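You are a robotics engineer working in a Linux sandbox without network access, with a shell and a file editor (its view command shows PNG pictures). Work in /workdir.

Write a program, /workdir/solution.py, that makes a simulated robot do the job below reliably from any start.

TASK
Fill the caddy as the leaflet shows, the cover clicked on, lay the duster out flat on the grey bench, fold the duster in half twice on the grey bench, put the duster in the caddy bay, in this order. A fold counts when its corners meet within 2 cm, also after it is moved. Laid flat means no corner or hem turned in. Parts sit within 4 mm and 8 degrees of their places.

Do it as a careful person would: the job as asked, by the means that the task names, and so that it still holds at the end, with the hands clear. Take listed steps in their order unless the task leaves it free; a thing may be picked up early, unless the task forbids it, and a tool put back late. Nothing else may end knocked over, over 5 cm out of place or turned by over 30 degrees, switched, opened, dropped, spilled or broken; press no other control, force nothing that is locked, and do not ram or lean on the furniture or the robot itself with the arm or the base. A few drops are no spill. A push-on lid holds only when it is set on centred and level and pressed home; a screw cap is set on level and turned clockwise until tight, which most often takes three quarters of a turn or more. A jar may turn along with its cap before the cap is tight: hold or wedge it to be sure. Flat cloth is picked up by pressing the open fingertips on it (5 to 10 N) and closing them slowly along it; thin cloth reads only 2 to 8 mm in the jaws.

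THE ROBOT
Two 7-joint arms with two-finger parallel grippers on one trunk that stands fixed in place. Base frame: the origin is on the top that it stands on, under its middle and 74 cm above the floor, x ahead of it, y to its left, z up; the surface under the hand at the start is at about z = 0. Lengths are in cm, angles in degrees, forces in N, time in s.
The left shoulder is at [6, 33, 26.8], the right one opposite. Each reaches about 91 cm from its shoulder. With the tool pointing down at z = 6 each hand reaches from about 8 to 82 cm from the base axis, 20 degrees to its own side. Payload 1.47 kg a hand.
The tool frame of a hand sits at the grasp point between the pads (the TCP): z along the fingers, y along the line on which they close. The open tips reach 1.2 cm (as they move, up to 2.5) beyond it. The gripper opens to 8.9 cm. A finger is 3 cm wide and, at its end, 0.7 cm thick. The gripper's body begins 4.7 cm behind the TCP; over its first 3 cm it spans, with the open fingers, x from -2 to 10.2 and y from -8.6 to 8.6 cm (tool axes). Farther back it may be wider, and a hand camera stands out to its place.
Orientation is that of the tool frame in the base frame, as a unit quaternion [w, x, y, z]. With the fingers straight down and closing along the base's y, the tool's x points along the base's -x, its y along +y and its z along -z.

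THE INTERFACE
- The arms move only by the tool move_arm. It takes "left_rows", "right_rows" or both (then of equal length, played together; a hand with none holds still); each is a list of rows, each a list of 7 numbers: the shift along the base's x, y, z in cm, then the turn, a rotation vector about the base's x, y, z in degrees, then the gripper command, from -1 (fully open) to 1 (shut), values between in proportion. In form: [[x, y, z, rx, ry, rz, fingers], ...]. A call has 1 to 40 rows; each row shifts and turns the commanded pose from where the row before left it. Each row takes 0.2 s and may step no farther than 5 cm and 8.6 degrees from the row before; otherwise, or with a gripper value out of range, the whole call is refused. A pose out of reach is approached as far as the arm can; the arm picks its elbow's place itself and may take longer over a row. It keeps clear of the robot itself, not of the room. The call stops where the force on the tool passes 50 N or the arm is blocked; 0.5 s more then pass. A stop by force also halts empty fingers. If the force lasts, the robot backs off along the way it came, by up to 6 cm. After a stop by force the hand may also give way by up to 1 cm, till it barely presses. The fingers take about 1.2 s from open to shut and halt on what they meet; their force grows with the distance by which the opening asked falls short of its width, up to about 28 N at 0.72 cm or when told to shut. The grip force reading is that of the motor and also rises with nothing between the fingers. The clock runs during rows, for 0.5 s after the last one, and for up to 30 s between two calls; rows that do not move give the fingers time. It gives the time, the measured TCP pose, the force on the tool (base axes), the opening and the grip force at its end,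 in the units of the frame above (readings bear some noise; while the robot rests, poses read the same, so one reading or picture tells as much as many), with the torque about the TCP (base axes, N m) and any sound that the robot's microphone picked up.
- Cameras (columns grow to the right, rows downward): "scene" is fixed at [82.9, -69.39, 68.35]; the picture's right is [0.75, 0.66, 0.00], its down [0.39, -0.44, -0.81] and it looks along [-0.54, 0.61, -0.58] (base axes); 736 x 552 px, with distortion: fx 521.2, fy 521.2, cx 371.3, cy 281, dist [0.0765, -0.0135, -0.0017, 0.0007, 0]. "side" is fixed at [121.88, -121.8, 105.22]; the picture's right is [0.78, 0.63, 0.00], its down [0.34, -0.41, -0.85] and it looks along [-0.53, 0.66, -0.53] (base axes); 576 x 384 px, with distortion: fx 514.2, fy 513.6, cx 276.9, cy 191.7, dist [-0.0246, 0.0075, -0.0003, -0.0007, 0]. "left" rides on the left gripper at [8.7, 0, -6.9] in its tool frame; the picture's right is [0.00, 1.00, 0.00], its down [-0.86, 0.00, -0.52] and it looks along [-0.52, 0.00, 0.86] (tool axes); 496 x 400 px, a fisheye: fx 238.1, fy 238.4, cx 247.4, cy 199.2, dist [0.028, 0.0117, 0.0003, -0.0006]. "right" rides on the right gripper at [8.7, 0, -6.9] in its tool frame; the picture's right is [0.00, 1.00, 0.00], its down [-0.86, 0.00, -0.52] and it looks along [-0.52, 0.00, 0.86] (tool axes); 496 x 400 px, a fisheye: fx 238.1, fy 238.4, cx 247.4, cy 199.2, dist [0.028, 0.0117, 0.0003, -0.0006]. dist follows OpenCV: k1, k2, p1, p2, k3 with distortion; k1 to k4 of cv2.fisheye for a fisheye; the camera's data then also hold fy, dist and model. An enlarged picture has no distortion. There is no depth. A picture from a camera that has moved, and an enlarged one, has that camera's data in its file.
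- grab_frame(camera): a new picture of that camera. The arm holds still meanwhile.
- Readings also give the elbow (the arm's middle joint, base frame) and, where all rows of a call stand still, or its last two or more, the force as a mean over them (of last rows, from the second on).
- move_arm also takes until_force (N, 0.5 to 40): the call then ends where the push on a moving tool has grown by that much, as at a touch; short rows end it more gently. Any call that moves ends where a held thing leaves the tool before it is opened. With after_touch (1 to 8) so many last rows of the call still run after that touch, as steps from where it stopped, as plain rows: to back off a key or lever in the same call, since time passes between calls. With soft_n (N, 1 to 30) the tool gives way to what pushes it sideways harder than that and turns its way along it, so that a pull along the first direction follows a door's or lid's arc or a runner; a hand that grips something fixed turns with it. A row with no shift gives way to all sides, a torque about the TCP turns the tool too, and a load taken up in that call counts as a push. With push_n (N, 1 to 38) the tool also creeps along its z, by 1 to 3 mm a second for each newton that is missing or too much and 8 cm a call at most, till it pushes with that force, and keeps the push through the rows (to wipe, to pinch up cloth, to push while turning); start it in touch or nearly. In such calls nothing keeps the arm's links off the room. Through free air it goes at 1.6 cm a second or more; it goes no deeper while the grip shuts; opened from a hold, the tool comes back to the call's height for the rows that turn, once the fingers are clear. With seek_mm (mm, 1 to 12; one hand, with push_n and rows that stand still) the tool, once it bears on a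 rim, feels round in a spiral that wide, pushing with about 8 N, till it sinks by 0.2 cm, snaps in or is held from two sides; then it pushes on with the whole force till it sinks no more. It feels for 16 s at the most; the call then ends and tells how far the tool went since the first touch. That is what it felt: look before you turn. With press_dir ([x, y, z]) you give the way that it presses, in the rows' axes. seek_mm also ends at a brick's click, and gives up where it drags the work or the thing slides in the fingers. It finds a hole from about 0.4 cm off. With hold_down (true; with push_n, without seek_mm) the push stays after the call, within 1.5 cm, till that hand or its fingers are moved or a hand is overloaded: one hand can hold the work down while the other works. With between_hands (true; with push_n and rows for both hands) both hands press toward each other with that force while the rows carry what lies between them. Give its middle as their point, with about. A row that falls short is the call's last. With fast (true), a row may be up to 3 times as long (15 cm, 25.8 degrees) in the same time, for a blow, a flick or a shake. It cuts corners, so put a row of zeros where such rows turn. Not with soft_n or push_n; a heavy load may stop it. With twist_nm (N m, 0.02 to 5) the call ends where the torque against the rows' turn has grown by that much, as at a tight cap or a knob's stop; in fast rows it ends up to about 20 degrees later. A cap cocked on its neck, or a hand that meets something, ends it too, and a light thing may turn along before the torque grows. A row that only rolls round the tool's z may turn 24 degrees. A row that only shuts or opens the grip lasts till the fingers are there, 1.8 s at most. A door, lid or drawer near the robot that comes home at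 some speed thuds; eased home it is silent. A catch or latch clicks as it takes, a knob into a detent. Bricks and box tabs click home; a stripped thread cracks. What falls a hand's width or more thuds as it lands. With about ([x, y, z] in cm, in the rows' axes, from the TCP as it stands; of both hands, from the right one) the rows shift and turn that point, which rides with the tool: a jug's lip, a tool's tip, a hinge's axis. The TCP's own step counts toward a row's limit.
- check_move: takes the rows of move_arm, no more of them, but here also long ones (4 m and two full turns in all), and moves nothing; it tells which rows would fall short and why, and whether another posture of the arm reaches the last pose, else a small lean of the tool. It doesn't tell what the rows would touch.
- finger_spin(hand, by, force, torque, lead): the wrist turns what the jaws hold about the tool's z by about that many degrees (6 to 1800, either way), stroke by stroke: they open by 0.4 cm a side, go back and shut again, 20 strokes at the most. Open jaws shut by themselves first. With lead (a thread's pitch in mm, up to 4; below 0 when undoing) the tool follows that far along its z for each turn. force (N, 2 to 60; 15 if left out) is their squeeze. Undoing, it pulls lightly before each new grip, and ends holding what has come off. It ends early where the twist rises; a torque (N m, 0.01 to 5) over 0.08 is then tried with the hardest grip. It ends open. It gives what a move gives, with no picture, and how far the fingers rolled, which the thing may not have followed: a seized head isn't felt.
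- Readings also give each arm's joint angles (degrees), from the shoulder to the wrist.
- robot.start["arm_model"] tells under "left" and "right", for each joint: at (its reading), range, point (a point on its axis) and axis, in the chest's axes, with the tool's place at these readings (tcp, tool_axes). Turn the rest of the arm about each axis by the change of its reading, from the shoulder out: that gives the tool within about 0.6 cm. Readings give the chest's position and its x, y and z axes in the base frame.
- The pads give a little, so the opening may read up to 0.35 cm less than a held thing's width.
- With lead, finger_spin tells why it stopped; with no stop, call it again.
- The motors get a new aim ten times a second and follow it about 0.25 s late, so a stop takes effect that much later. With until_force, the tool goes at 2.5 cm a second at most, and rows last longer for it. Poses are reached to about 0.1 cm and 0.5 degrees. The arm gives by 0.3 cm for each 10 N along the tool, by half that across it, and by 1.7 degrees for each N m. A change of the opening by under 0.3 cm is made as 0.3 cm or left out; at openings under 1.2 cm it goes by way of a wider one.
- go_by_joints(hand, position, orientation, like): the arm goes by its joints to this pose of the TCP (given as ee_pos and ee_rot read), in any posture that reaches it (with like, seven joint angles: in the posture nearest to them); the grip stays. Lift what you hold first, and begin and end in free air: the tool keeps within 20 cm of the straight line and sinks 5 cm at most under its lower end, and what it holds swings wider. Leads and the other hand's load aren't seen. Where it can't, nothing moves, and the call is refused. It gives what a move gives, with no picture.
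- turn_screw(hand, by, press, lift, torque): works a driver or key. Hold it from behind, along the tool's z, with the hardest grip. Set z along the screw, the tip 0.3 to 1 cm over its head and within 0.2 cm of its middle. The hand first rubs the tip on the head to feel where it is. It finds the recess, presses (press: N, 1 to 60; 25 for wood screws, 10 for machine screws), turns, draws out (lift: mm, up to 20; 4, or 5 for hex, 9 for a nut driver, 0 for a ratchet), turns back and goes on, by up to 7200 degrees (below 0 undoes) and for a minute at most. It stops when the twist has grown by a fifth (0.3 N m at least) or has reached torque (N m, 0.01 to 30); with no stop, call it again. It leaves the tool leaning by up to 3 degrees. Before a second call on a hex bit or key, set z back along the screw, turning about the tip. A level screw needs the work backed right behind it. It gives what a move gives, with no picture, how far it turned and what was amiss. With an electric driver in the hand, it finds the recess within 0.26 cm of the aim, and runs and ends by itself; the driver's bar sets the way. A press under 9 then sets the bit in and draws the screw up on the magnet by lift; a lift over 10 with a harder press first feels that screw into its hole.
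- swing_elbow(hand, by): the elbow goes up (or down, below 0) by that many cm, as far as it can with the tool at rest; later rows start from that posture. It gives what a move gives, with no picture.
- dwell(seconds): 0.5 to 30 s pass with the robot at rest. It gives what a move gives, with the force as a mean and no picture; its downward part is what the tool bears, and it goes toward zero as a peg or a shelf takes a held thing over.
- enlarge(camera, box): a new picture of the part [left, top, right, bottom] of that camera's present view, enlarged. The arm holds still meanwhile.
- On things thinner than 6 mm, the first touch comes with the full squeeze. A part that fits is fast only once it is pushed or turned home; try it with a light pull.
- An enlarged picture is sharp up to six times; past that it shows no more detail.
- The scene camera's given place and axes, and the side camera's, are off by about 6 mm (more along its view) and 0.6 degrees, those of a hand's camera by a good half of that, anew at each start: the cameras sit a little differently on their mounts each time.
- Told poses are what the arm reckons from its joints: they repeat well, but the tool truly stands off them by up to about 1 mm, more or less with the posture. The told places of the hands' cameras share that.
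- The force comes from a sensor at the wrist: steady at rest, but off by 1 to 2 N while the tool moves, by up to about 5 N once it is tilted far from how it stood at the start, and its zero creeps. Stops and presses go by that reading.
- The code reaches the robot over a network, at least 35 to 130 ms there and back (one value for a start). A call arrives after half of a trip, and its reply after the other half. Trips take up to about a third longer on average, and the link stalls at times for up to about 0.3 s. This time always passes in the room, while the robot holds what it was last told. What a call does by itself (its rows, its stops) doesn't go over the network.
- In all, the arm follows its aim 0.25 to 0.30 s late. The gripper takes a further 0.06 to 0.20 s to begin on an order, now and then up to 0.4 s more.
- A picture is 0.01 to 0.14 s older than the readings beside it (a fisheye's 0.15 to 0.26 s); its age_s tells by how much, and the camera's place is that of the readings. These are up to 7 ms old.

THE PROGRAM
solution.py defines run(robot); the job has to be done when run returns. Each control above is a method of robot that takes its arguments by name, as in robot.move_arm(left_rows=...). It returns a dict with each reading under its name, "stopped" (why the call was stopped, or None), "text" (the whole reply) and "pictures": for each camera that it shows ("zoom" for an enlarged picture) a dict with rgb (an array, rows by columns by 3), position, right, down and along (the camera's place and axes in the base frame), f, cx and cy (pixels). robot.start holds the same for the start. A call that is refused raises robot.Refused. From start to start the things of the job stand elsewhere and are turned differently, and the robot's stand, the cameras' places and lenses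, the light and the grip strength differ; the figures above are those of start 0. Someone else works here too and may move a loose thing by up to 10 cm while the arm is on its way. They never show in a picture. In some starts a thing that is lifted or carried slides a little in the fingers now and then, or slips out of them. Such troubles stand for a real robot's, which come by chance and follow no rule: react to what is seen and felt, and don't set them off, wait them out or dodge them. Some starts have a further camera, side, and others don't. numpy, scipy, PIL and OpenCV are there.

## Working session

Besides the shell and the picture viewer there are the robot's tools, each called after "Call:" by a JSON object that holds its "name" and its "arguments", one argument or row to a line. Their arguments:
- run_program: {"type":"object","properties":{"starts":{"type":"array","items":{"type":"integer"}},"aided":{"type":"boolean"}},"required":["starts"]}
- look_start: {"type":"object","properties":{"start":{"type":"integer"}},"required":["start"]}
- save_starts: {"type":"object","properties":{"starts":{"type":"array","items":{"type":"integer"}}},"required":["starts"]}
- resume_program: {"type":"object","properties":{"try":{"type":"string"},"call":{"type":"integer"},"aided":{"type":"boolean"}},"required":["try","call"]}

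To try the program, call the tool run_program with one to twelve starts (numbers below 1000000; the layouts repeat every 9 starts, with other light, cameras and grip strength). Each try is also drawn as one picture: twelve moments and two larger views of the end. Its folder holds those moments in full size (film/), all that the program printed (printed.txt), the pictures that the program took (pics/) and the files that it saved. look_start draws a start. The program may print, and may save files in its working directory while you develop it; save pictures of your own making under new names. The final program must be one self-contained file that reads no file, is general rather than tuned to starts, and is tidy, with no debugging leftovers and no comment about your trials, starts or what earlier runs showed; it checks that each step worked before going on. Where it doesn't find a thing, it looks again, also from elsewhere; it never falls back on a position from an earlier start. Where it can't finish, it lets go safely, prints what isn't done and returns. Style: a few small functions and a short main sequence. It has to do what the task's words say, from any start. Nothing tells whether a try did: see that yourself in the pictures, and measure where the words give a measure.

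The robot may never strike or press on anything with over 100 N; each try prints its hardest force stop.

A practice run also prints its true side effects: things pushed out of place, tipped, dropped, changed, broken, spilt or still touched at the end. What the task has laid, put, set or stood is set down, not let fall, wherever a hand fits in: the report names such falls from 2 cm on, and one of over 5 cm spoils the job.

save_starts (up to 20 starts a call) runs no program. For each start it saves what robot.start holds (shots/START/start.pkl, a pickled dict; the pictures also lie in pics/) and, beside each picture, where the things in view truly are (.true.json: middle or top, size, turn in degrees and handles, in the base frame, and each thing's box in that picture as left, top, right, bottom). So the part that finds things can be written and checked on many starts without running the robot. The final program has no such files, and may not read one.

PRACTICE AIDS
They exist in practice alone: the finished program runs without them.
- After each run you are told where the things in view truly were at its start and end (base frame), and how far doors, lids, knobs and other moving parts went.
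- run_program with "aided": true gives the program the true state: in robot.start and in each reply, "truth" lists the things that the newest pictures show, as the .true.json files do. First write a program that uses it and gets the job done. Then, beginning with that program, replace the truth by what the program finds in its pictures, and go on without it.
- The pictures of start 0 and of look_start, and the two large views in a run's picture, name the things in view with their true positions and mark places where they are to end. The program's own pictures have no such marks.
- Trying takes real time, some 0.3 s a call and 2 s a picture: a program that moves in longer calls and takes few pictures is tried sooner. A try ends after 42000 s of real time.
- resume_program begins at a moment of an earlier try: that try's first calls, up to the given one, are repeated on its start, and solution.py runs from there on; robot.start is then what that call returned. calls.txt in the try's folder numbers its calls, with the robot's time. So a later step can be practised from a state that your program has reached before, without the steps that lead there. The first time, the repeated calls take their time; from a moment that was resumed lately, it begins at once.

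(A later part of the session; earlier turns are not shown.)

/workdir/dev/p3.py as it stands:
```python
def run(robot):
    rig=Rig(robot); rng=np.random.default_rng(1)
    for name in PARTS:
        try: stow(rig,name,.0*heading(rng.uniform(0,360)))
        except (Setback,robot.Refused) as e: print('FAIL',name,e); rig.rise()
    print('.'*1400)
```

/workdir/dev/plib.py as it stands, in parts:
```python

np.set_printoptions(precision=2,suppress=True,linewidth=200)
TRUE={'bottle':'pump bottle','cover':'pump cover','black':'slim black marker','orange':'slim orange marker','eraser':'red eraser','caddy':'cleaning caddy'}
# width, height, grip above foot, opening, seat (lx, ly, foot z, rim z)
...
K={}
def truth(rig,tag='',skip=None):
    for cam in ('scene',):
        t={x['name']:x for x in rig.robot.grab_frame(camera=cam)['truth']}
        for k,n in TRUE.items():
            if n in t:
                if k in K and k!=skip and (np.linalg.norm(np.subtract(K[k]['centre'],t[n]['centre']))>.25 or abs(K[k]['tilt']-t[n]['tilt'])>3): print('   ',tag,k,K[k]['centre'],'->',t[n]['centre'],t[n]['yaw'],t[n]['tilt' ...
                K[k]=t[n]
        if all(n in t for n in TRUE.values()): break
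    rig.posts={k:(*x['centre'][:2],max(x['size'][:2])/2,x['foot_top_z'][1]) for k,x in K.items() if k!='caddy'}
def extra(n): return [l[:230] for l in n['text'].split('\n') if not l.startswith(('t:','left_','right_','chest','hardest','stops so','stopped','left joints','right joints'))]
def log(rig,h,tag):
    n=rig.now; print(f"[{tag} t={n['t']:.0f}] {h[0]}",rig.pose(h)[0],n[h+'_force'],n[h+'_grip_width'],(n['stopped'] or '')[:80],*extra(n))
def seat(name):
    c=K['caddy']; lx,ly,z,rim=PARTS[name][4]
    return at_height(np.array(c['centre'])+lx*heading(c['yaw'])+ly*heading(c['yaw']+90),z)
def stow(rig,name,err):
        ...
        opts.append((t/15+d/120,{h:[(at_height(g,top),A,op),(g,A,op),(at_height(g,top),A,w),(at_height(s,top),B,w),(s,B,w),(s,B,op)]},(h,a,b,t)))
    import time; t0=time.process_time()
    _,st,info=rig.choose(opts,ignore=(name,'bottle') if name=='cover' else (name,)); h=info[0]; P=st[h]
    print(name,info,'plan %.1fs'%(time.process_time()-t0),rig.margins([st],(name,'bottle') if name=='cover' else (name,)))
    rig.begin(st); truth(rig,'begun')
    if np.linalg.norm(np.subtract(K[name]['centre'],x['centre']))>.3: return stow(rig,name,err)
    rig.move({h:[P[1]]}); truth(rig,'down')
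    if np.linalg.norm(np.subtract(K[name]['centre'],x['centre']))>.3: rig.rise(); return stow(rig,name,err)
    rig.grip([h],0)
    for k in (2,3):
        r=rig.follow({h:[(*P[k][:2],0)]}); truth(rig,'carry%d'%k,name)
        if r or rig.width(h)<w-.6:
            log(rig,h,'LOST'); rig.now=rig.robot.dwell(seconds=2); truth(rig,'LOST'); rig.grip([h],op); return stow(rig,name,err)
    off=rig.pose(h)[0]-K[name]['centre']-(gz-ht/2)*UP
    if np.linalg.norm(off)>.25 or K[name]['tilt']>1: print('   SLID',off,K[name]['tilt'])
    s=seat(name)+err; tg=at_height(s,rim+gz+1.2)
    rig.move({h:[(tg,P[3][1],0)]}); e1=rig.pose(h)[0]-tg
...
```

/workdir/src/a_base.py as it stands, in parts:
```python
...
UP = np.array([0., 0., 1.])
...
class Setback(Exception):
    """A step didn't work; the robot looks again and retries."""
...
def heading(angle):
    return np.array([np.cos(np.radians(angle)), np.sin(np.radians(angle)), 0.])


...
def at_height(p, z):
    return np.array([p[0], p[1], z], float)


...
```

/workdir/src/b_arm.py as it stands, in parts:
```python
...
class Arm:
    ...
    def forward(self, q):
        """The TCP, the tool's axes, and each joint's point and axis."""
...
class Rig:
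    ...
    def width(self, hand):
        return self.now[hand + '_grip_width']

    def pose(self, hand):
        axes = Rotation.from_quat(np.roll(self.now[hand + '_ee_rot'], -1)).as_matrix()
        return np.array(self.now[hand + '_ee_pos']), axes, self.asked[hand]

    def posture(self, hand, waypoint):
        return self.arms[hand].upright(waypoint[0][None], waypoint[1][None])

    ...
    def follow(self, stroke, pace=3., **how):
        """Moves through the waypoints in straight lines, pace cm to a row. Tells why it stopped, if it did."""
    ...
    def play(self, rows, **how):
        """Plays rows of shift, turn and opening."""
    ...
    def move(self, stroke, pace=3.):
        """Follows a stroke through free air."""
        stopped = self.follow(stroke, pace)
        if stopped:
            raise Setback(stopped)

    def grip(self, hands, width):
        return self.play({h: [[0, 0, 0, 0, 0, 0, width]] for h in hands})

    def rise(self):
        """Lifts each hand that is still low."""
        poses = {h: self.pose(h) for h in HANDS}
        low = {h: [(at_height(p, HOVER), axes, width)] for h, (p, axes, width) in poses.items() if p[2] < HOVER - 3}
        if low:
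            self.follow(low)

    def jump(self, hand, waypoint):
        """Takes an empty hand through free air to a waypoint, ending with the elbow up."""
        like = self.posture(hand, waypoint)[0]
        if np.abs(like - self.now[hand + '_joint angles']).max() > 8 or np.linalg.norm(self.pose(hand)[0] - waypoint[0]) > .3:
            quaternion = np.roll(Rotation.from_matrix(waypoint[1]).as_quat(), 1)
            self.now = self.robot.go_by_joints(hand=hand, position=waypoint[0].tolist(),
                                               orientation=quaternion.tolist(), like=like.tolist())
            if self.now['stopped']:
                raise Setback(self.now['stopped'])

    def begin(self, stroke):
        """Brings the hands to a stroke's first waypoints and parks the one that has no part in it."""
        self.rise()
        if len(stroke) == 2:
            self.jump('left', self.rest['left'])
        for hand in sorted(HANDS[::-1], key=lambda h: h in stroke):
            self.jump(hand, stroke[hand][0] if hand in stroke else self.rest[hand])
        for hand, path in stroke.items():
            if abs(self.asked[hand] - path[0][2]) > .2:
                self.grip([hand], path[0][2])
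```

```bash
cd /workdir
head -12 runs/033_start3/printed.txt | cut -c1-250; sed -n 1,30p runs/033_start3/calls.txt; ls runs/033_start3/pics | head -30
```

```text
bottle ('left', 30, 30, 0) plan 0.4s [0.45]
FAIL bottle stopped in row 3 (left hand): the held thing left the tool; the commanded pose is now the measured one
    pre bottle [46.6, 24.2, 19.2] -> [46.5, 24.3, 12.0] 19.0 0
cover ('left', 0, 30, 20) plan 0.4s [0.98]
FAIL cover it found no way there; nothing moved
black ('left', 270, 270, 0) plan 0.3s [0.12]
FAIL black stopped (left hand): the held thing left the tool; the commanded pose is now the measured one
    pre bottle [46.5, 24.3, 12.0] -> [24.8, -3.7, 5.7] -60.0 1
orange ('left', 30, 30, 0) plan 0.4s [3.09]
   e [ 0.01 -0.12  0.  ] [-0.    0.13 -0.01] touch 3.11 [-0.04  0.01]
[seek t=73] l [51.38 21.44  9.58] [2.1, -2.4, 6.9] 1.36  the left tool went since the first touch: [-0.55, -0.24, -0.02]
    set caddy [58.4, 26.5, 2.0] -> [58.1, 26.1, 2.0] 44.0 0
1 0.1 s grab_frame
2 3.6 s go_by_joints
3 6.1 s go_by_joints
4 7.5 s move_arm
5 7.6 s grab_frame
6 9.2 s move_arm
7 9.3 s grab_frame
8 11.0 s move_arm
9 12.6 s move_arm
10 12.8 s grab_frame
11 17.2 s move_arm
12 17.3 s grab_frame
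13 18.6 s move_arm
14 19.6 s move_arm
15 19.7 s grab_frame
16 22.1 s go_by_joints
17 22.3 s grab_frame
18 23.8 s go_by_joints
19 30.3 s go_by_joints
20 30.3 s grab_frame
21 31.9 s go_by_joints
22 37.2 s go_by_joints
23 38.7 s move_arm
24 38.8 s grab_frame
25 40.4 s move_arm
26 40.5 s grab_frame
27 42.4 s move_arm
28 44.0 s move_arm
29 44.1 s grab_frame
30 48.3 s move_arm
000_left.json
000_left.png
000_right.json
000_right.png
000_scene.json
000_scene.png
000_side.json
000_side.png
001_scene.json
001_scene.png
006_scene.json
006_scene.png
008_scene.json
008_scene.png
011_scene.json
011_scene.png
013_scene.json
013_scene.png
016_scene.json
016_scene.png
019_scene.json
019_scene.png
023_scene.json
023_scene.png
028_scene.json
028_scene.png
030_scene.json
030_scene.png
033_scene.json
033_scene.png
```

View /workdir/runs/033_start3/film.png

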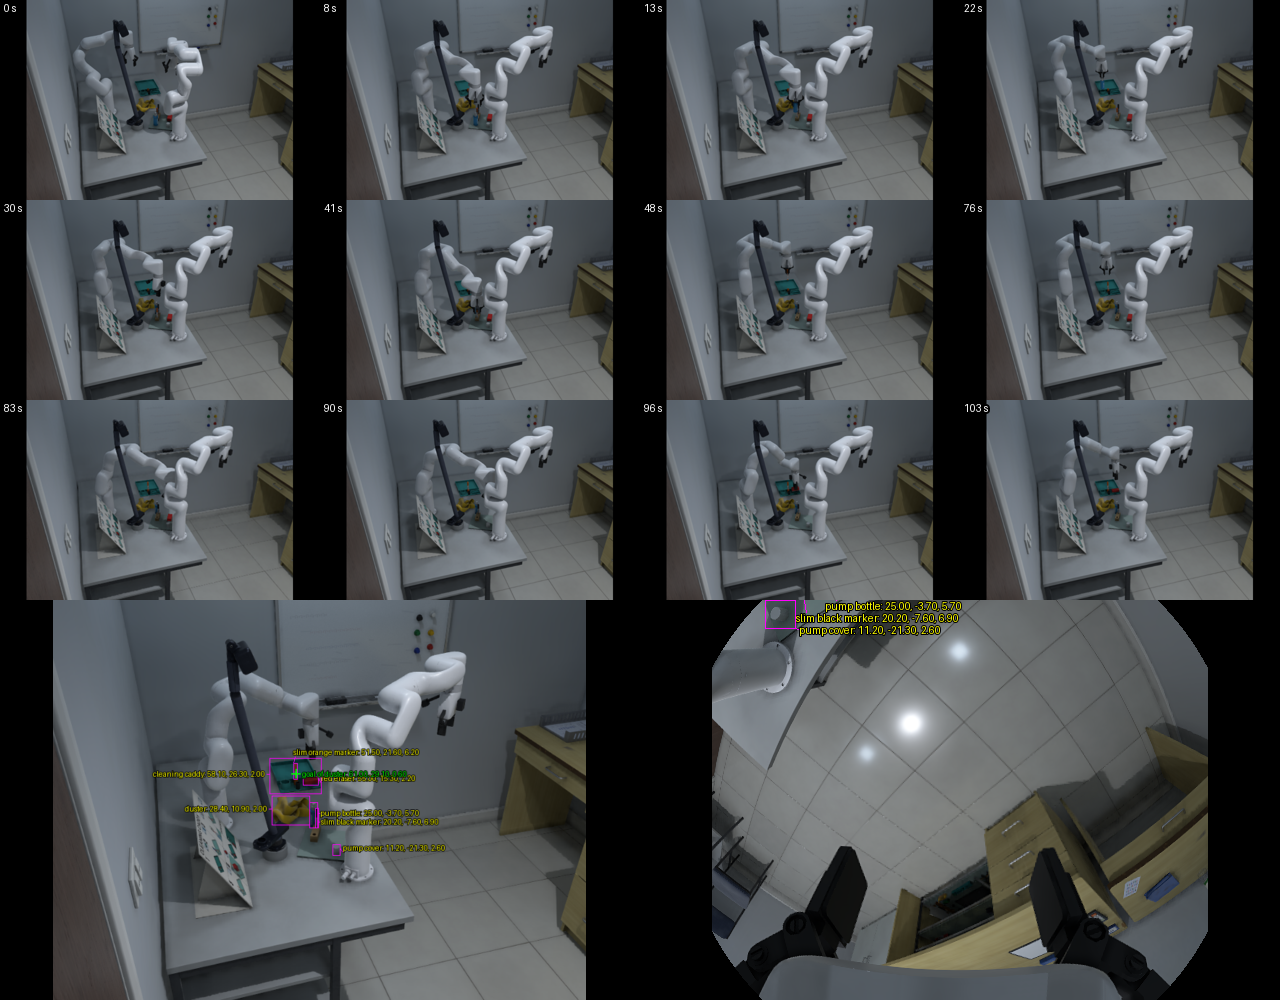

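```bash
cd /workdir && python3 - <<'EOF'
s=open('src/b_arm.py').read()
a=s.index("    def jump(self"); b=s.index("    def begin(self")
s=s[:a]+'''    def jump(self, hand, waypoint):
        """Takes an empty hand through free air to a waypoint, ending with the elbow up."""
        start, end = np.array(self.now[hand + '_joint angles']), self.posture(hand, waypoint)[0]
        if np.abs(end - start).max() < 8 and np.linalg.norm(self.pose(hand)[0] - waypoint[0]) < .3:
            return
        postures = np.linspace(start, end, 2 + int(abs(end[0] - start[0]) / 65))[1:]
        places, tools = self.arms[hand].forward(postures)[:2]
        places[-1], tools[-1] = waypoint[:2]
        for p, axes, like in zip(places, tools, postures):
            quaternion = np.roll(Rotation.from_matrix(axes).as_quat(), 1)
            self.now = self.robot.go_by_joints(hand=hand, position=p.tolist(), orientation=quaternion.tolist(),
                                               like=like.tolist())
            if self.now['stopped']:
                raise Setback(self.now['stopped'])

'''+s[b:]
open('src/b_arm.py','w').write(s)
s=open('dev/plib.py').read()
s=s.replace("np.set_printoptions(","import builtins\nLOG=open('log.txt','w')\ndef print(*a): builtins.print(*a,file=LOG,flush=True)\nnp.set_printoptions(",1)
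a=s.index("    rig.grip([h],0)")
s=s[:a]+'''    rig.grip([h],0); tg0=rig.now['t']
    s=seat(name)+err; tg=at_height(s,rim+gz+1.2)
    for k,(way,kw) in enumerate(((P[2],{}),(P[3],{}),((tg,P[3][1]),{}),((at_height(s,fz+gz-1),P[3][1]),dict(pace=.4,until_force=4)))):
        r=rig.follow({h:[(*way[:2],0)]},**kw)
        if (r and 'force on the tool changed' not in r) or rig.width(h)<w-.6:
            log(rig,h,'LOST %s leg%d after %.1f'%(name,k,rig.now['t']-tg0)); truth(rig,'LOST'); rig.now=rig.robot.dwell(seconds=2); truth(rig,'LOST+2'); log(rig,h,'LOST+2')
            rig.robot.grab_frame(camera=h)
            if rig.width(h)>.5:
                p,R,_=rig.pose(h); rig.follow({h:[(at_height(p,3),R,0)]},.4,until_force=4); log(rig,h,'LOST down')
            rig.grip([h],op); rig.rise(); truth(rig,'LOST free')
            if np.linalg.norm(np.array(K[name]['centre'])-seat(name)-ht/2*UP)<.5: return
            return stow(rig,name,err)
        if k<3:
            truth(rig,'leg%d'%k,name)
            off=rig.pose(h)[0]-K[name]['centre']-(gz-ht/2)*UP
            if np.linalg.norm(off)>.25 or K[name]['tilt']>1: print('   SLID',name,k,off,K[name]['tilt'])
    z=rig.pose(h)[0][2]-fz-gz
    if z>.5:
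        rig.follow({h:[(at_height(rig.pose(h)[0],fz+gz-1),P[3][1],0)]},.3,until_force=6); z2=rig.pose(h)[0][2]-fz-gz; print('   rim',name,round(z,2),round(z2,2))
        if z2>.5: rig.play({h:[[0]*7]*3},push_n=10,seek_mm=5,press_dir=[0,0,-1]); log(rig,h,'seek')
    if name=='cover':
        for f in (14,20,26,32):
            rig.play({h:[[0]*7]*8},push_n=f,soft_n=2,press_dir=[0,0,-1])
            if rig.now.get('heard'): break
        log(rig,h,'press %d'%f)
    rig.grip([h],op); p,R,_=rig.pose(h)
    rig.move({h:[(at_height(p,top),R,op)]}); truth(rig,'set',name)
    print('   err',name,np.array(K[name]['centre'])-seat(name)-ht/2*UP,K[name]['tilt'])
'''
s=s.replace("for k,x in K.items() if k!='caddy'}","for k,x in K.items() if k not in('caddy','board')}\n    b=K['board']\n    for j in range(4): rig.posts['holder%d'%j]=(*(np.array(b['centre'])+(-3.1+j*2.6)*heading(b['yaw'])+5*heading(b['yaw']+90)+2.5*heading(b['yaw']))[:2],1.7,3.7)")
s=s.replace("'caddy':'cleaning caddy'}","'caddy':'cleaning caddy','board':'small parts board'}")
open('dev/plib.py','w').write(s)
EOF
python3 - <<'EOF'
import json,glob,numpy as np
for s in (0,1,2,4):
    T={t['name']:t for f in glob.glob(f'/workdir/shots/{s}/pics/*.true.json') for t in json.load(open(f))['things']}
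    b=T['small parts board']; a=np.radians(b['yaw']); R=np.array([[np.cos(a),np.sin(a)],[-np.sin(a),np.cos(a)]])
    print(s,{k[:12]:(R@(np.array(t['centre'][:2])-b['centre'][:2])).round(1).tolist() for k,t in T.items() if 'size' in t and 'centre' in t and 'caddy' not in k and 'board' not in k})
EOF
sed -i "/\.\.\*1400\|'\.'\*1400/d" dev/p3.py
```

```text
0 {'pump bottle': [-4.9, 5.0], 'slim black m': [7.1, 5.0], 'slim orange ': [1.6, 5.0], 'red eraser': [4.0, -5.1], 'pump cover': [-6.0, -5.0]}
1 {'pump bottle': [-5.0, 4.9], 'slim black m': [7.1, 5.0], 'slim orange ': [1.5, 4.9], 'red eraser': [4.0, -5.1], 'pump cover': [-6.1, -5.0]}
2 {'pump bottle': [-5.0, 5.0], 'slim black m': [7.0, 5.0], 'slim orange ': [1.5, 4.9], 'red eraser': [3.9, -5.0], 'pump cover': [-6.0, -5.0]}
4 {'pump bottle': [-5.0, 5.0], 'slim black m': [7.0, 5.0], 'slim orange ': [1.6, 5.0], 'red eraser': [4.1, -5.0], 'pump cover': [-6.0, -5.0]}
```

```bash
cd /workdir && sed -i "s/(-3.1+j\*2.6)\*heading(b\['yaw'\])+5\*heading(b\['yaw'\]+90)+2.5\*heading(b\['yaw'\])/(1.2+j*2.1)*heading(b['yaw'])+5*heading(b['yaw']+90)/" dev/plib.py && grep -n holder dev/plib.py | cut -c1-200; cat dev/p3.py; cat src/a_base.py src/b_arm.py dev/plib.py dev/p3.py > solution.py
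```

```text
21:    for j in range(4): rig.posts['holder%d'%j]=(*(np.array(b['centre'])+(1.2+j*2.1)*heading(b['yaw'])+5*heading(b['yaw']+90))[:2],1.7,3.7)
def run(robot):
    rig=Rig(robot); rng=np.random.default_rng(1)
    for name in PARTS:
        try: stow(rig,name,.0*heading(rng.uniform(0,360)))
        except (Setback,robot.Refused) as e: print('FAIL',name,e); rig.rise()
```

Call:
{"name": "run_program", "arguments": {
  "starts": [3,6,7,9,10,11,12,13,14,15,16,17],
  "aided": true
}}

```text
start 3: the program ran to its end; ended at 110 s after 74 calls; force stops 0; side effects: none; picture: runs/034_start3/film.png
truly, at the start (base frame, cm): pump bottle middle [8.9, -11.6, 6.6], turned 19.0 degrees; slim black marker middle [20.2, -7.6, 6.9], turned 19.0 degrees; slim orange marker middle [15.0, -9.4, 6.9], turned 19.0 degrees; red eraser middle [20.7, -18.1, 2.5], turned 19.0 degrees; pump cover middle [11.2, -21.4, 2.6], turned 19.0 degrees; duster middle [28.4, 10.9, 2.0], its own corners [[37.9, 8.1, 0.3], [30.5, 1.3, 0.4], [17.4, 13.6, 0.3], [36.1, 20.4, 0.6]], 29% lying open; grey bench top [14.6, 18.0, 0.0], turned -135.0 degrees; caddy bay top [61.2, 29.3, 0.6], turned 45.0 degrees; small parts board middle [15.2, -14.7, 1.9], turned 19.0 degrees; cleaning caddy middle [58.4, 26.5, 2.0], turned 45.0 degrees
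truly, at the end (base frame, cm): pump bottle middle [46.7, 24.4, 6.3], turned 19.0 degrees; slim black marker middle [49.2, 18.9, 6.2], turned -50.0 degrees; slim orange marker middle [52.2, 21.9, 6.2], turned 20.0 degrees; red eraser middle [55.6, 15.7, 2.2], turned -45.0 degrees; pump cover middle [11.2, -21.3, 2.6], turned 19.0 degrees; duster middle [28.4, 10.9, 2.0], its own corners [[37.9, 8.1, 0.3], [30.5, 1.3, 0.4], [17.4, 13.6, 0.3], [36.1, 20.4, 0.6]], 29% lying open; grey bench top [14.6, 18.0, 0.0], turned -135.0 degrees; caddy bay top [61.4, 29.7, 0.6], turned 45.0 degrees; cleaning caddy middle [58.6, 26.8, 2.0], turned 45.0 degrees

start 6: the program ran to its end; ended at 153 s after 98 calls; force stops 0; side effects: none; picture: runs/034_start6/film.png
truly, at the start (base frame, cm): pump bottle middle [31.4, -32.9, 6.6], turned 83.0 degrees; slim black marker middle [32.9, -21.0, 6.9], turned 83.0 degrees; slim orange marker middle [32.2, -26.5, 6.9], turned 83.0 degrees; red eraser middle [42.5, -25.3, 2.5], turned 83.0 degrees; pump cover middle [41.2, -35.2, 2.6], turned 83.0 degrees; duster middle [27.4, 2.8, 2.0], its own corners [[36.1, 7.5, 0.3], [35.7, -2.5, 0.4], [17.6, -3.1, 0.3], [26.1, 14.9, 0.6]], 29% lying open; grey bench top [12.6, -2.0, 0.0], turned -90.0 degrees; caddy bay top [37.6, 39.0, 0.6], turned 90.0 degrees; small parts board middle [37.0, -28.6, 1.9], turned 83.0 degrees; cleaning caddy middle [37.6, 35.0, 2.0], turned 90.0 degrees
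truly, at the end (base frame, cm): pump bottle middle [30.1, 24.9, 6.3], turned 81.0 degrees; slim black marker middle [35.6, 22.4, 6.2], turned 81.0 degrees; slim orange marker middle [35.7, 26.7, 6.2], turned 91.0 degrees; red eraser middle [42.4, 24.5, 2.2], turned -1.0 degrees; pump cover middle [30.1, 24.9, 10.8], turned 81.0 degrees; duster middle [27.4, 2.8, 2.0], its own corners [[36.1, 7.5, 0.3], [35.7, -2.5, 0.4], [17.6, -3.1, 0.3], [26.1, 14.9, 0.6]], 29% lying open; grey bench top [12.6, -2.0, 0.0], turned -90.0 degrees; caddy bay top [37.2, 38.7, 0.6], turned 88.0 degrees; cleaning caddy middle [37.1, 34.7, 2.0], turned 88.0 degrees; board eraser middle [68.0, 64.6, 25.9], turned 0.0 degrees

start 7: the program ran to its end; ended at 130 s after 88 calls; force stops 1, the hardest at 50 N; side effects: none; picture: runs/034_start7/film.png
truly, at the start (base frame, cm): pump bottle middle [32.2, -34.4, 6.6], turned 109.0 degrees; slim black marker middle [28.4, -23.0, 6.9], turned 109.0 degrees; slim orange marker middle [30.2, -28.2, 6.9], turned 109.0 degrees; red eraser middle [38.8, -22.7, 2.5], turned 109.0 degrees; pump cover middle [42.0, -32.2, 2.6], turned 109.0 degrees; duster middle [27.4, 2.8, 2.0], its own corners [[36.1, 7.5, 0.3], [35.7, -2.5, 0.4], [17.6, -3.1, 0.3], [26.1, 14.9, 0.6]], 29% lying open; grey bench top [12.6, -2.0, 0.0], turned -90.0 degrees; caddy bay top [37.6, 39.0, 0.6], turned 90.0 degrees; small parts board middle [35.4, -28.1, 1.9], turned 109.0 degrees; cleaning caddy middle [37.6, 35.0, 2.0], turned 90.0 degrees
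truly, at the end (base frame, cm): pump bottle middle [30.9, 24.9, 6.3], turned 109.0 degrees; slim black marker middle [36.5, 22.5, 6.2], turned 109.0 degrees; slim orange marker middle [36.5, 26.9, 6.2], turned 109.0 degrees; red eraser middle [34.2, -26.3, 2.5], turned 109.0 degrees; pump cover middle [30.9, 24.9, 10.8], turned 109.0 degrees; duster middle [27.4, 2.8, 2.0], its own corners [[36.1, 7.5, 0.3], [35.7, -2.5, 0.4], [17.6, -3.1, 0.3], [26.1, 14.9, 0.6]], 29% lying open; grey bench top [12.6, -2.0, 0.0], turned -90.0 degrees; caddy bay top [37.7, 38.9, 0.6], turned 90.0 degrees; small parts board middle [35.4, -28.1, 1.9], turned 109.0 degrees; board eraser middle [68.0, 64.6, 25.9], turned 0.0 degrees

start 9: the program ran to its end; ended at 177 s after 113 calls; force stops 0; side effects: none; picture: runs/034_start9/film.png
truly, at the start (base frame, cm): pump bottle middle [33.5, -36.5, 6.6], turned 111.0 degrees; slim black marker middle [29.2, -25.3, 6.9], turned 111.0 degrees; slim orange marker middle [31.2, -30.4, 6.9], turned 111.0 degrees; red eraser middle [39.7, -24.6, 2.5], turned 111.0 degrees; pump cover middle [43.2, -33.9, 2.6], turned 111.0 degrees; duster middle [27.4, 2.8, 2.0], its own corners [[36.1, 7.5, 0.3], [35.7, -2.5, 0.4], [17.6, -3.1, 0.3], [26.1, 14.9, 0.6]], 29% lying open; grey bench top [12.6, -2.0, 0.0], turned -90.0 degrees; caddy bay top [37.6, 39.0, 0.6], turned 90.0 degrees; small parts board middle [36.4, -30.1, 1.9], turned 111.0 degrees; cleaning caddy middle [37.6, 35.0, 2.0], turned 90.0 degrees
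truly, at the end (base frame, cm): pump bottle middle [30.5, 24.8, 6.3], turned 169.0 degrees; slim black marker middle [36.1, 22.4, 6.2], turned 110.0 degrees; slim orange marker middle [36.2, 26.7, 6.2], turned 113.0 degrees; red eraser middle [42.9, 24.6, 2.2], turned 180.0 degrees; pump cover middle [30.5, 24.8, 10.8], turned 110.0 degrees; duster middle [27.4, 2.8, 2.0], its own corners [[36.1, 7.5, 0.3], [35.7, -2.5, 0.4], [17.6, -3.1, 0.3], [26.1, 14.9, 0.6]], 29% lying open; grey bench top [12.6, -2.0, 0.0], turned -90.0 degrees; caddy bay top [37.5, 38.7, 0.6], turned 89.0 degrees; cleaning caddy middle [37.5, 34.7, 2.0], turned 89.0 degrees; board eraser middle [68.0, 64.6, 25.9], turned 0.0 degrees

start 10: the program ran to its end; ended at 160 s after 105 calls; force stops 0; side effects: none; picture: runs/034_start10/film.png
truly, at the start (base frame, cm): pump bottle middle [30.6, -30.1, 6.6], turned 98.0 degrees; slim black marker middle [28.9, -18.2, 6.9], turned 98.0 degrees; slim orange marker middle [29.7, -23.7, 6.9], turned 98.0 degrees; red eraser middle [39.3, -19.8, 2.5], turned 98.0 degrees; pump cover middle [40.6, -29.8, 2.6], turned 98.0 degrees; duster middle [27.4, 2.8, 2.0], its own corners [[36.1, 7.5, 0.3], [35.7, -2.5, 0.4], [17.6, -3.1, 0.3], [26.1, 14.9, 0.6]], 29% lying open; grey bench top [12.6, -2.0, 0.0], turned -90.0 degrees; caddy bay top [37.6, 39.0, 0.6], turned 90.0 degrees; small parts board middle [34.8, -24.5, 1.9], turned 98.0 degrees; cleaning caddy middle [37.6, 35.0, 2.0], turned 90.0 degrees
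truly, at the end (base frame, cm): pump bottle middle [30.7, 24.9, 6.3], turned 93.0 degrees; slim black marker middle [36.2, 22.4, 6.2], turned 96.0 degrees; slim orange marker middle [36.3, 26.7, 6.2], turned 95.0 degrees; red eraser middle [43.0, 24.7, 2.2], turned 180.0 degrees; pump cover middle [30.7, 24.9, 10.8], turned 97.0 degrees; duster middle [27.4, 2.8, 2.0], its own corners [[36.1, 7.5, 0.3], [35.7, -2.5, 0.4], [17.6, -3.1, 0.3], [26.1, 14.9, 0.6]], 29% lying open; grey bench top [12.6, -2.0, 0.0], turned -90.0 degrees; caddy bay top [37.7, 38.7, 0.6], turned 89.0 degrees; cleaning caddy middle [37.6, 34.7, 2.0], turned 89.0 degrees; board eraser middle [68.0, 64.6, 25.9], turned 0.0 degrees

start 11: the program ran to its end; ended at 58 s after 51 calls; force stops 0; side effects: none; picture: runs/034_start11/film.png
truly, at the start (base frame, cm): pump bottle middle [6.8, -17.0, 6.6], turned 52.0 degrees; slim black marker middle [14.2, -7.5, 6.9], turned 52.0 degrees; slim orange marker middle [10.8, -11.9, 6.9], turned 52.0 degrees; red eraser middle [20.2, -16.1, 2.5], turned 52.0 degrees; pump cover middle [14.0, -23.9, 2.6], turned 52.0 degrees; duster middle [28.4, 10.9, 2.0], its own corners [[37.9, 8.1, 0.3], [30.5, 1.3, 0.4], [17.4, 13.6, 0.3], [36.1, 20.4, 0.6]], 29% lying open; grey bench top [14.6, 18.0, 0.0], turned -135.0 degrees; caddy bay top [61.2, 29.3, 0.6], turned 45.0 degrees; cleaning caddy middle [58.4, 26.5, 2.0], turned 45.0 degrees; small parts board middle [13.8, -16.1, 1.9], turned 52.0 degrees
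truly, at the end (base frame, cm): pump bottle middle [6.8, -17.0, 6.6], turned 52.0 degrees; slim black marker middle [48.8, 18.6, 6.2], turned 51.0 degrees; slim orange marker middle [51.8, 21.6, 6.2], turned 52.0 degrees; red eraser middle [15.6, -18.2, 2.5], turned 53.0 degrees; pump cover middle [14.0, -23.9, 2.6], turned 52.0 degrees; duster middle [28.4, 10.9, 2.0], its own corners [[37.9, 8.1, 0.3], [30.5, 1.3, 0.4], [17.4, 13.6, 0.3], [36.1, 20.4, 0.6]], 29% lying open; grey bench top [14.6, 18.0, 0.0], turned -135.0 degrees; caddy bay top [61.2, 29.2, 0.6], turned 45.0 degrees; small parts board middle [13.8, -16.1, 1.9], turned 52.0 degrees

start 12: the program ran to its end; ended at 81 s after 64 calls; force stops 0; side effects: none; picture: runs/034_start12/film.png
truly, at the start (base frame, cm): pump bottle middle [8.9, -11.6, 6.6], turned 19.0 degrees; slim black marker middle [20.2, -7.6, 6.9], turned 19.0 degrees; slim orange marker middle [15.0, -9.5, 6.9], turned 19.0 degrees; red eraser middle [20.7, -18.1, 2.5], turned 19.0 degrees; pump cover middle [11.2, -21.4, 2.6], turned 19.0 degrees; duster middle [28.5, 10.9, 2.0], its own corners [[37.9, 8.1, 0.3], [30.5, 1.3, 0.4], [17.4, 13.6, 0.3], [36.1, 20.4, 0.6]], 29% lying open; grey bench top [14.6, 18.0, 0.0], turned -135.0 degrees; caddy bay top [61.2, 29.3, 0.6], turned 45.0 degrees; cleaning caddy middle [58.4, 26.4, 2.0], turned 45.0 degrees; small parts board middle [15.2, -14.7, 1.9], turned 19.0 degrees
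truly, at the end (base frame, cm): pump bottle middle [46.5, 24.1, 6.3], turned 20.0 degrees; slim black marker middle [48.8, 18.5, 6.2], turned -41.0 degrees; slim orange marker middle [51.9, 21.6, 6.2], turned 19.0 degrees; red eraser middle [13.8, -16.9, 2.5], turned 12.0 degrees; pump cover middle [11.2, -21.4, 2.6], turned 19.0 degrees; duster middle [28.5, 10.9, 2.0], its own corners [[37.9, 8.1, 0.3], [30.5, 1.3, 0.4], [17.4, 13.6, 0.3], [36.1, 20.4, 0.6]], 29% lying open; grey bench top [14.6, 18.0, 0.0], turned -135.0 degrees; caddy bay top [61.2, 29.2, 0.6], turned 45.0 degrees; small parts board middle [15.2, -14.7, 1.9], turned 19.0 degrees

start 13: the program ran to its end; ended at 126 s after 93 calls; force stops 0; side effects: none; picture: runs/034_start13/film.png
truly, at the start (base frame, cm): pump bottle middle [30.5, -35.4, 6.6], turned 86.0 degrees; slim black marker middle [31.3, -23.5, 6.9], turned 86.0 degrees; slim orange marker middle [30.9, -28.9, 6.9], turned 86.0 degrees; red eraser middle [41.1, -27.1, 2.5], turned 86.0 degrees; pump cover middle [40.4, -37.1, 2.6], turned 86.0 degrees; duster middle [27.4, 2.8, 2.0], its own corners [[36.1, 7.5, 0.3], [35.7, -2.5, 0.4], [17.6, -3.1, 0.3], [26.1, 14.9, 0.6]], 29% lying open; grey bench top [12.6, -2.0, 0.0], turned -90.0 degrees; caddy bay top [37.6, 39.0, 0.6], turned 90.0 degrees; small parts board middle [35.8, -30.8, 1.9], turned 86.0 degrees; cleaning caddy middle [37.6, 35.0, 2.0], turned 90.0 degrees
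truly, at the end (base frame, cm): pump bottle middle [30.8, 25.0, 6.3], turned 87.0 degrees; slim black marker middle [36.5, 22.8, 6.2], turned 86.0 degrees; slim orange marker middle [36.5, 27.0, 6.2], turned 87.0 degrees; red eraser middle [43.2, 25.1, 2.2], turned 0.0 degrees; pump cover middle [30.8, 25.0, 10.8], turned 86.0 degrees; duster middle [27.4, 2.8, 2.0], its own corners [[36.1, 7.5, 0.3], [35.7, -2.5, 0.4], [17.6, -3.1, 0.3], [26.1, 14.9, 0.6]], 29% lying open; grey bench top [12.6, -2.0, 0.0], turned -90.0 degrees; caddy bay top [37.6, 39.0, 0.6], turned 90.0 degrees; cleaning caddy middle [37.6, 35.0, 2.0], turned 90.0 degrees; board eraser middle [68.0, 64.6, 25.9], turned 0.0 degrees

start 14: the program ran to its end; ended at 136 s after 96 calls; force stops 0; side effects: none; picture: runs/034_start14/film.png
truly, at the start (base frame, cm): pump bottle middle [32.1, -33.4, 6.6], turned 84.0 degrees; slim black marker middle [33.4, -21.5, 6.9], turned 84.0 degrees; slim orange marker middle [32.8, -26.9, 6.9], turned 84.0 degrees; red eraser middle [43.0, -25.5, 2.5], turned 84.0 degrees; pump cover middle [42.0, -35.4, 2.6], turned 84.0 degrees; duster middle [27.4, 2.8, 2.0], its own corners [[36.1, 7.5, 0.3], [35.7, -2.5, 0.4], [17.6, -3.1, 0.3], [26.1, 14.9, 0.6]], 29% lying open; grey bench top [12.6, -2.0, 0.0], turned -90.0 degrees; caddy bay top [37.6, 39.0, 0.6], turned 90.0 degrees; small parts board middle [37.6, -28.9, 1.9], turned 84.0 degrees; cleaning caddy middle [37.6, 35.0, 2.0], turned 90.0 degrees
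truly, at the end (base frame, cm): pump bottle middle [30.9, 25.1, 6.3], turned 114.0 degrees; slim black marker middle [36.6, 22.8, 6.2], turned 84.0 degrees; slim orange marker middle [36.6, 27.1, 6.2], turned 84.0 degrees; red eraser middle [43.3, 25.2, 2.2], turned 0.0 degrees; pump cover middle [30.9, 25.1, 10.8], turned 83.0 degrees; duster middle [27.4, 2.8, 2.0], its own corners [[36.1, 7.5, 0.3], [35.7, -2.5, 0.4], [17.6, -3.1, 0.3], [26.1, 14.9, 0.6]], 29% lying open; grey bench top [12.6, -2.0, 0.0], turned -90.0 degrees; caddy bay top [37.7, 39.1, 0.6], turned 90.0 degrees; cleaning caddy middle [37.7, 35.1, 2.0], turned 90.0 degrees; board eraser middle [68.0, 64.6, 25.9], turned 0.0 degrees

start 15: the program ran to its end; ended at 179 s after 116 calls; force stops 0; side effects: none; picture: runs/034_start15/film.png
truly, at the start (base frame, cm): pump bottle middle [31.4, -32.9, 6.6], turned 83.0 degrees; slim black marker middle [32.9, -21.0, 6.9], turned 83.0 degrees; slim orange marker middle [32.2, -26.5, 6.9], turned 83.0 degrees; red eraser middle [42.5, -25.3, 2.5], turned 83.0 degrees; pump cover middle [41.2, -35.2, 2.6], turned 83.0 degrees; duster middle [27.4, 2.8, 2.0], its own corners [[36.1, 7.5, 0.3], [35.7, -2.5, 0.4], [17.6, -3.1, 0.3], [26.1, 14.9, 0.6]], 29% lying open; grey bench top [12.6, -2.0, 0.0], turned -90.0 degrees; caddy bay top [37.6, 39.0, 0.6], turned 90.0 degrees; small parts board middle [37.0, -28.6, 1.9], turned 83.0 degrees; cleaning caddy middle [37.6, 35.0, 2.0], turned 90.0 degrees
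truly, at the end (base frame, cm): pump bottle middle [31.2, 24.4, 6.3], turned 82.0 degrees; slim black marker middle [36.9, 22.1, 6.2], turned 81.0 degrees; slim orange marker middle [36.8, 26.4, 6.2], turned 83.0 degrees; red eraser middle [43.7, 24.4, 2.2], turned 0.0 degrees; pump cover middle [31.2, 24.4, 10.8], turned 82.0 degrees; duster middle [27.4, 2.8, 2.0], its own corners [[36.1, 7.5, 0.3], [35.7, -2.5, 0.4], [17.6, -3.1, 0.3], [26.1, 14.9, 0.6]], 29% lying open; grey bench top [12.6, -2.0, 0.0], turned -90.0 degrees; caddy bay top [38.1, 38.4, 0.6], turned 90.0 degrees; cleaning caddy middle [38.1, 34.4, 2.0], turned 90.0 degrees

start 16: the program ran to its end; ended at 153 s after 97 calls; force stops 0; side effects: none; picture: runs/034_start16/film.png
truly, at the start (base frame, cm): pump bottle middle [32.2, -34.4, 6.6], turned 109.0 degrees; slim black marker middle [28.4, -23.0, 6.9], turned 109.0 degrees; slim orange marker middle [30.2, -28.2, 6.9], turned 109.0 degrees; red eraser middle [38.8, -22.7, 2.5], turned 109.0 degrees; pump cover middle [42.0, -32.2, 2.6], turned 109.0 degrees; duster middle [27.4, 2.8, 2.0], its own corners [[36.1, 7.5, 0.3], [35.7, -2.5, 0.4], [17.6, -3.1, 0.3], [26.1, 14.9, 0.6]], 29% lying open; grey bench top [12.6, -2.0, 0.0], turned -90.0 degrees; caddy bay top [37.6, 39.0, 0.6], turned 90.0 degrees; small parts board middle [35.4, -28.1, 1.9], turned 109.0 degrees; cleaning caddy middle [37.6, 35.0, 2.0], turned 90.0 degrees
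truly, at the end (base frame, cm): pump bottle middle [31.1, 25.1, 6.3], turned 110.0 degrees; slim black marker middle [36.6, 22.8, 6.2], turned 109.0 degrees; slim orange marker middle [36.6, 27.2, 6.2], turned 109.0 degrees; red eraser middle [43.4, 25.2, 2.2], turned -180.0 degrees; pump cover middle [31.1, 25.1, 10.8], turned 108.0 degrees; duster middle [27.4, 2.8, 2.0], its own corners [[36.1, 7.5, 0.3], [35.7, -2.5, 0.4], [17.6, -3.1, 0.3], [26.1, 14.9, 0.6]], 29% lying open; grey bench top [12.6, -2.0, 0.0], turned -90.0 degrees; caddy bay top [37.8, 39.1, 0.6], turned 90.0 degrees; cleaning caddy middle [37.8, 35.1, 2.0], turned 90.0 degrees

start 17: the program ran to its end; ended at 144 s after 97 calls; force stops 0; side effects: none; picture: runs/034_start17/film.png
truly, at the start (base frame, cm): pump bottle middle [30.0, -21.3, 6.6], turned 84.0 degrees; slim black marker middle [31.3, -9.4, 6.9], turned 84.0 degrees; slim orange marker middle [30.7, -14.8, 6.9], turned 84.0 degrees; red eraser middle [40.9, -13.5, 2.5], turned 84.0 degrees; pump cover middle [39.8, -23.4, 2.6], turned 84.0 degrees; duster middle [27.4, 12.8, 2.0], its own corners [[36.1, 17.5, 0.3], [35.7, 7.5, 0.4], [17.7, 6.9, 0.3], [26.1, 24.9, 0.6]], 29% lying open; grey bench top [12.6, 8.0, 0.0], turned -90.0 degrees; caddy bay top [37.6, 49.0, 0.6], turned 90.0 degrees; small parts board middle [35.5, -16.9, 1.9], turned 84.0 degrees; cleaning caddy middle [37.6, 45.0, 2.0], turned 90.0 degrees; board eraser middle [68.0, 74.6, 25.9], turned 0.0 degrees
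truly, at the end (base frame, cm): pump bottle middle [31.1, 35.3, 6.3], turned 50.0 degrees; slim black marker middle [36.6, 33.0, 6.2], turned 83.0 degrees; slim orange marker middle [36.7, 37.3, 6.2], turned 84.0 degrees; red eraser middle [43.5, 35.3, 2.2], turned 0.0 degrees; pump cover middle [31.1, 35.3, 10.8], turned 78.0 degrees; duster middle [27.4, 12.8, 2.0], its own corners [[36.1, 17.5, 0.3], [35.7, 7.5, 0.4], [17.7, 6.9, 0.3], [26.1, 24.9, 0.6]], 29% lying open; grey bench top [12.6, 8.0, 0.0], turned -90.0 degrees; caddy bay top [37.8, 49.3, 0.6], turned 90.0 degrees; cleaning caddy middle [37.8, 45.3, 2.0], turned 90.0 degrees
```

```bash
cd /workdir; for d in $(ls -d runs/034* | sort -V); do echo == $d; cat $(find $d -name log.txt) | grep -E 'FAIL|LOST|SLID|LYING|->|seek|rim' | cut -c1-190; done
```

```text
== runs/034_start3
FAIL cover it found no way there; nothing moved
   rim orange 3.19 -0.03
   SLID eraser 1 [ 0.12 -0.09  0.54] 2
   SLID eraser 2 [ 0.07 -0.15  0.53] 2
   rim eraser 1.46 0.56
[seek t=106] l [55.71 15.6   5.12] [-1.6, 3.6, 8.0] 3.6  the left tool went since the first touch: [0.53, 0.27, -0.08]
    set bottle [46.3, 24.1, 6.3] -> [46.7, 24.4, 6.3] 19.0 0
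    set black [48.7, 18.6, 6.2] -> [49.2, 18.9, 6.2] -50.0 0
    set orange [51.7, 21.6, 6.2] -> [52.2, 21.9, 6.2] 20.0 0
    set caddy [58.2, 26.4, 2.0] -> [58.6, 26.8, 2.0] 45.0 0
== runs/034_start6
   rim cover 1.23 0.09
   rim black 3.23 3.23
[seek t=85] l [36.23 22.59  9.53] [0.0, 0.3, 0.5] 1.35 stopped in row 3 (left hand): it sank and bears again, or is held from two sides the left tool went since the first touch: [-0.18, 0.0,
   rim orange 3.15 -0.01
   rim eraser 0.98 0.98
[seek t=148] r [42.42 24.47  4.68] [3.1, -0.2, 6.8] 3.6  the right tool went since the first touch: [-0.35, -0.47, -0.02]
    set bottle [30.5, 25.0, 6.3] -> [30.1, 24.9, 6.3] 81.0 0
    set cover [30.5, 25.0, 10.8] -> [30.1, 24.9, 10.8] 81.0 0
    set black [36.1, 22.6, 6.2] -> [35.6, 22.4, 6.2] 81.0 0
    set orange [36.1, 26.9, 6.2] -> [35.7, 26.7, 6.2] 91.0 0
    set caddy [37.4, 34.9, 2.0] -> [37.1, 34.7, 2.0] 88.0 0
== runs/034_start7
   rim cover 1.2 0.04
   rim black 3.24 3.23
[seek t=88] l [36.48 22.62  9.58] [-0.2, -0.4, 0.6] 1.36 stopped in row 3 (left hand): it sank and bears again, or is held from two sides the left tool went since the first touch: [-0.02, 0.
   rim orange 3.16 3.15
[seek t=113] l [36.64 26.99  9.52] [0.0, 0.2, 0.9] 1.36 stopped in row 3 (left hand): it sank and bears again, or is held from two sides the left tool went since the first touch: [-0.01, 0.0
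FAIL eraser stopped in row 5 (right hand): the force on the tool passed its limit at 50 N (the readings are from after the stop); the commanded pose is now the measured one
== runs/034_start9
   rim black 3.2 3.22
[seek t=89] l [36.16 22.57  9.63] [-0.9, -0.1, 1.4] 1.37 stopped in row 3 (left hand): it sank and bears again, or is held from two sides the left tool went since the first touch: [-0.14, -0
[LOST eraser leg1 after 3.7 t=134] r [41.01 -6.3  17.56] [0.5, -0.1, -0.5] 0.0 stopped in row 7 (right hand): the held thing left the tool; the commanded pose  heard: thud
    LOST eraser [39.6, -24.5, 15.1] -> [41.9, -10.1, 1.6] 147.0 0
[LOST+2 t=136] r [41.01 -6.29 17.55] [0.2, 0.0, -0.7] 0.0 
   rim eraser 0.91 0.96
[seek t=173] r [42.86 24.56  4.65] [0.8, -2.0, 8.3] 3.61  the right tool went since the first touch: [-0.26, -0.52, -0.02]
== runs/034_start10
   SLID bottle 2 [ 0.01 -0.07  0.5 ] 0
    down cover [40.6, -29.8, 2.6] -> [32.2, -27.3, 2.6] 96.0 0
    leg0 black [28.9, -18.2, 6.9] -> [28.6, -18.3, 6.9] 97.0 0
    leg0 orange [29.7, -23.7, 6.9] -> [29.3, -23.8, 6.9] 98.0 0
    leg0 eraser [39.3, -19.8, 2.5] -> [38.9, -20.0, 2.5] 98.0 0
    leg0 board [34.8, -24.5, 1.9] -> [34.5, -24.6, 1.9] 98.0 0
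   rim cover 1.18 0.06
   rim orange 3.3 0.11
   rim eraser 0.81 0.79
[seek t=157] r [42.86 24.61  4.54] [3.0, -2.5, 8.9] 3.6  the right tool went since the first touch: [-0.31, -0.47, -0.03]
    set black [36.4, 22.6, 6.2] -> [36.2, 22.4, 6.2] 96.0 0
== runs/034_start11
FAIL bottle it found no way there; nothing moved
FAIL cover it found no way there; nothing moved
    down eraser [20.2, -16.1, 2.5] -> [14.8, -18.0, 2.5] 52.0 0
    pre eraser [14.8, -18.0, 2.5] -> [15.6, -18.2, 2.5] 53.0 0
FAIL eraser it found no way there; nothing moved
== runs/034_start12
FAIL cover it found no way there; nothing moved
   rim black 3.06 -0.06
    down eraser [20.7, -18.1, 2.5] -> [18.7, -18.1, 2.5] 19.0 0
    pre eraser [18.7, -18.1, 2.5] -> [13.8, -16.9, 2.5] 12.0 0
FAIL eraser it found no way there; nothing moved
== runs/034_start13
== runs/034_start14
   rim cover 1.32 0.12
   rim orange 3.12 -0.01
   rim eraser 1.02 0.04
== runs/034_start15
   rim black 3.27 3.27
[seek t=87] l [36.4  22.66  9.53] [-0.1, 0.1, 1.4] 1.36 stopped in row 3 (left hand): it sank and bears again, or is held from two sides the left tool went since the first touch: [-0.14, 0.0
   rim orange 3.19 3.13
[seek t=127] l [36.52 26.25  9.6 ] [2.7, 1.0, 7.5] 1.36  the left tool went since the first touch: [0.05, -0.56, -0.01]
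    set bottle [30.8, 24.9, 6.3] -> [31.0, 24.4, 6.3] 82.0 0
    set cover [30.8, 24.9, 10.8] -> [31.0, 24.4, 10.8] 82.0 0
    set black [36.4, 22.6, 6.2] -> [36.6, 22.1, 6.2] 81.0 0
    set caddy [37.6, 34.9, 2.0] -> [37.9, 34.4, 2.0] 90.0 0
[LOST eraser leg1 after 5.4 t=147] r [43.28 13.55 17.62] [0.1, -0.3, 0.2] 0.0 stopped in row 14 (right hand): the held thing left the tool; the commanded pose heard: thud
    LOST eraser [42.4, -25.2, 15.1] -> [43.3, 7.5, 1.6] 36.0 0
[LOST+2 t=150] r [43.28 13.54 17.62] [0.0, -0.2, 0.3] 0.0 
   rim eraser 1.06 0.96
[seek t=176] l [43.57 24.42  4.67] [0.2, 0.3, 0.1] 3.6 stopped in row 3 (left hand): it sank and bears again, or is held from two sides the left tool went since the first touch: [-0.04, -0.0
    set black [36.6, 22.1, 6.2] -> [36.9, 22.1, 6.2] 81.0 0
== runs/034_start16
   rim cover 1.08 1.26
[seek t=64] r [31.26 24.8  12.42] [-2.5, 3.0, 7.3] 2.86  the right tool went since the first touch: [0.53, -0.29, 0.05]
    set bottle [30.7, 25.0, 6.3] -> [31.1, 25.2, 6.3] 110.0 0
    set caddy [37.6, 35.0, 2.0] -> [37.8, 35.2, 2.0] 90.0 0
   rim black 3.13 3.1
[seek t=104] l [36.59 22.82  9.53] [0.3, 0.5, 0.4] 1.36 stopped in row 3 (left hand): it sank and bears again, or is held from two sides the left tool went since the first touch: [-0.05, -0.
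   rim orange 3.04 -0.1
== runs/034_start17
   rim cover 1.17 1.24
[seek t=64] r [31.32 34.9  12.33] [-2.1, 3.0, 6.8] 2.85  the right tool went since the first touch: [0.56, -0.22, 0.05]
    set bottle [30.7, 35.0, 6.3] -> [31.1, 35.2, 6.3] 50.0 0
    set caddy [37.6, 45.0, 2.0] -> [37.8, 45.3, 2.0] 90.0 0
```

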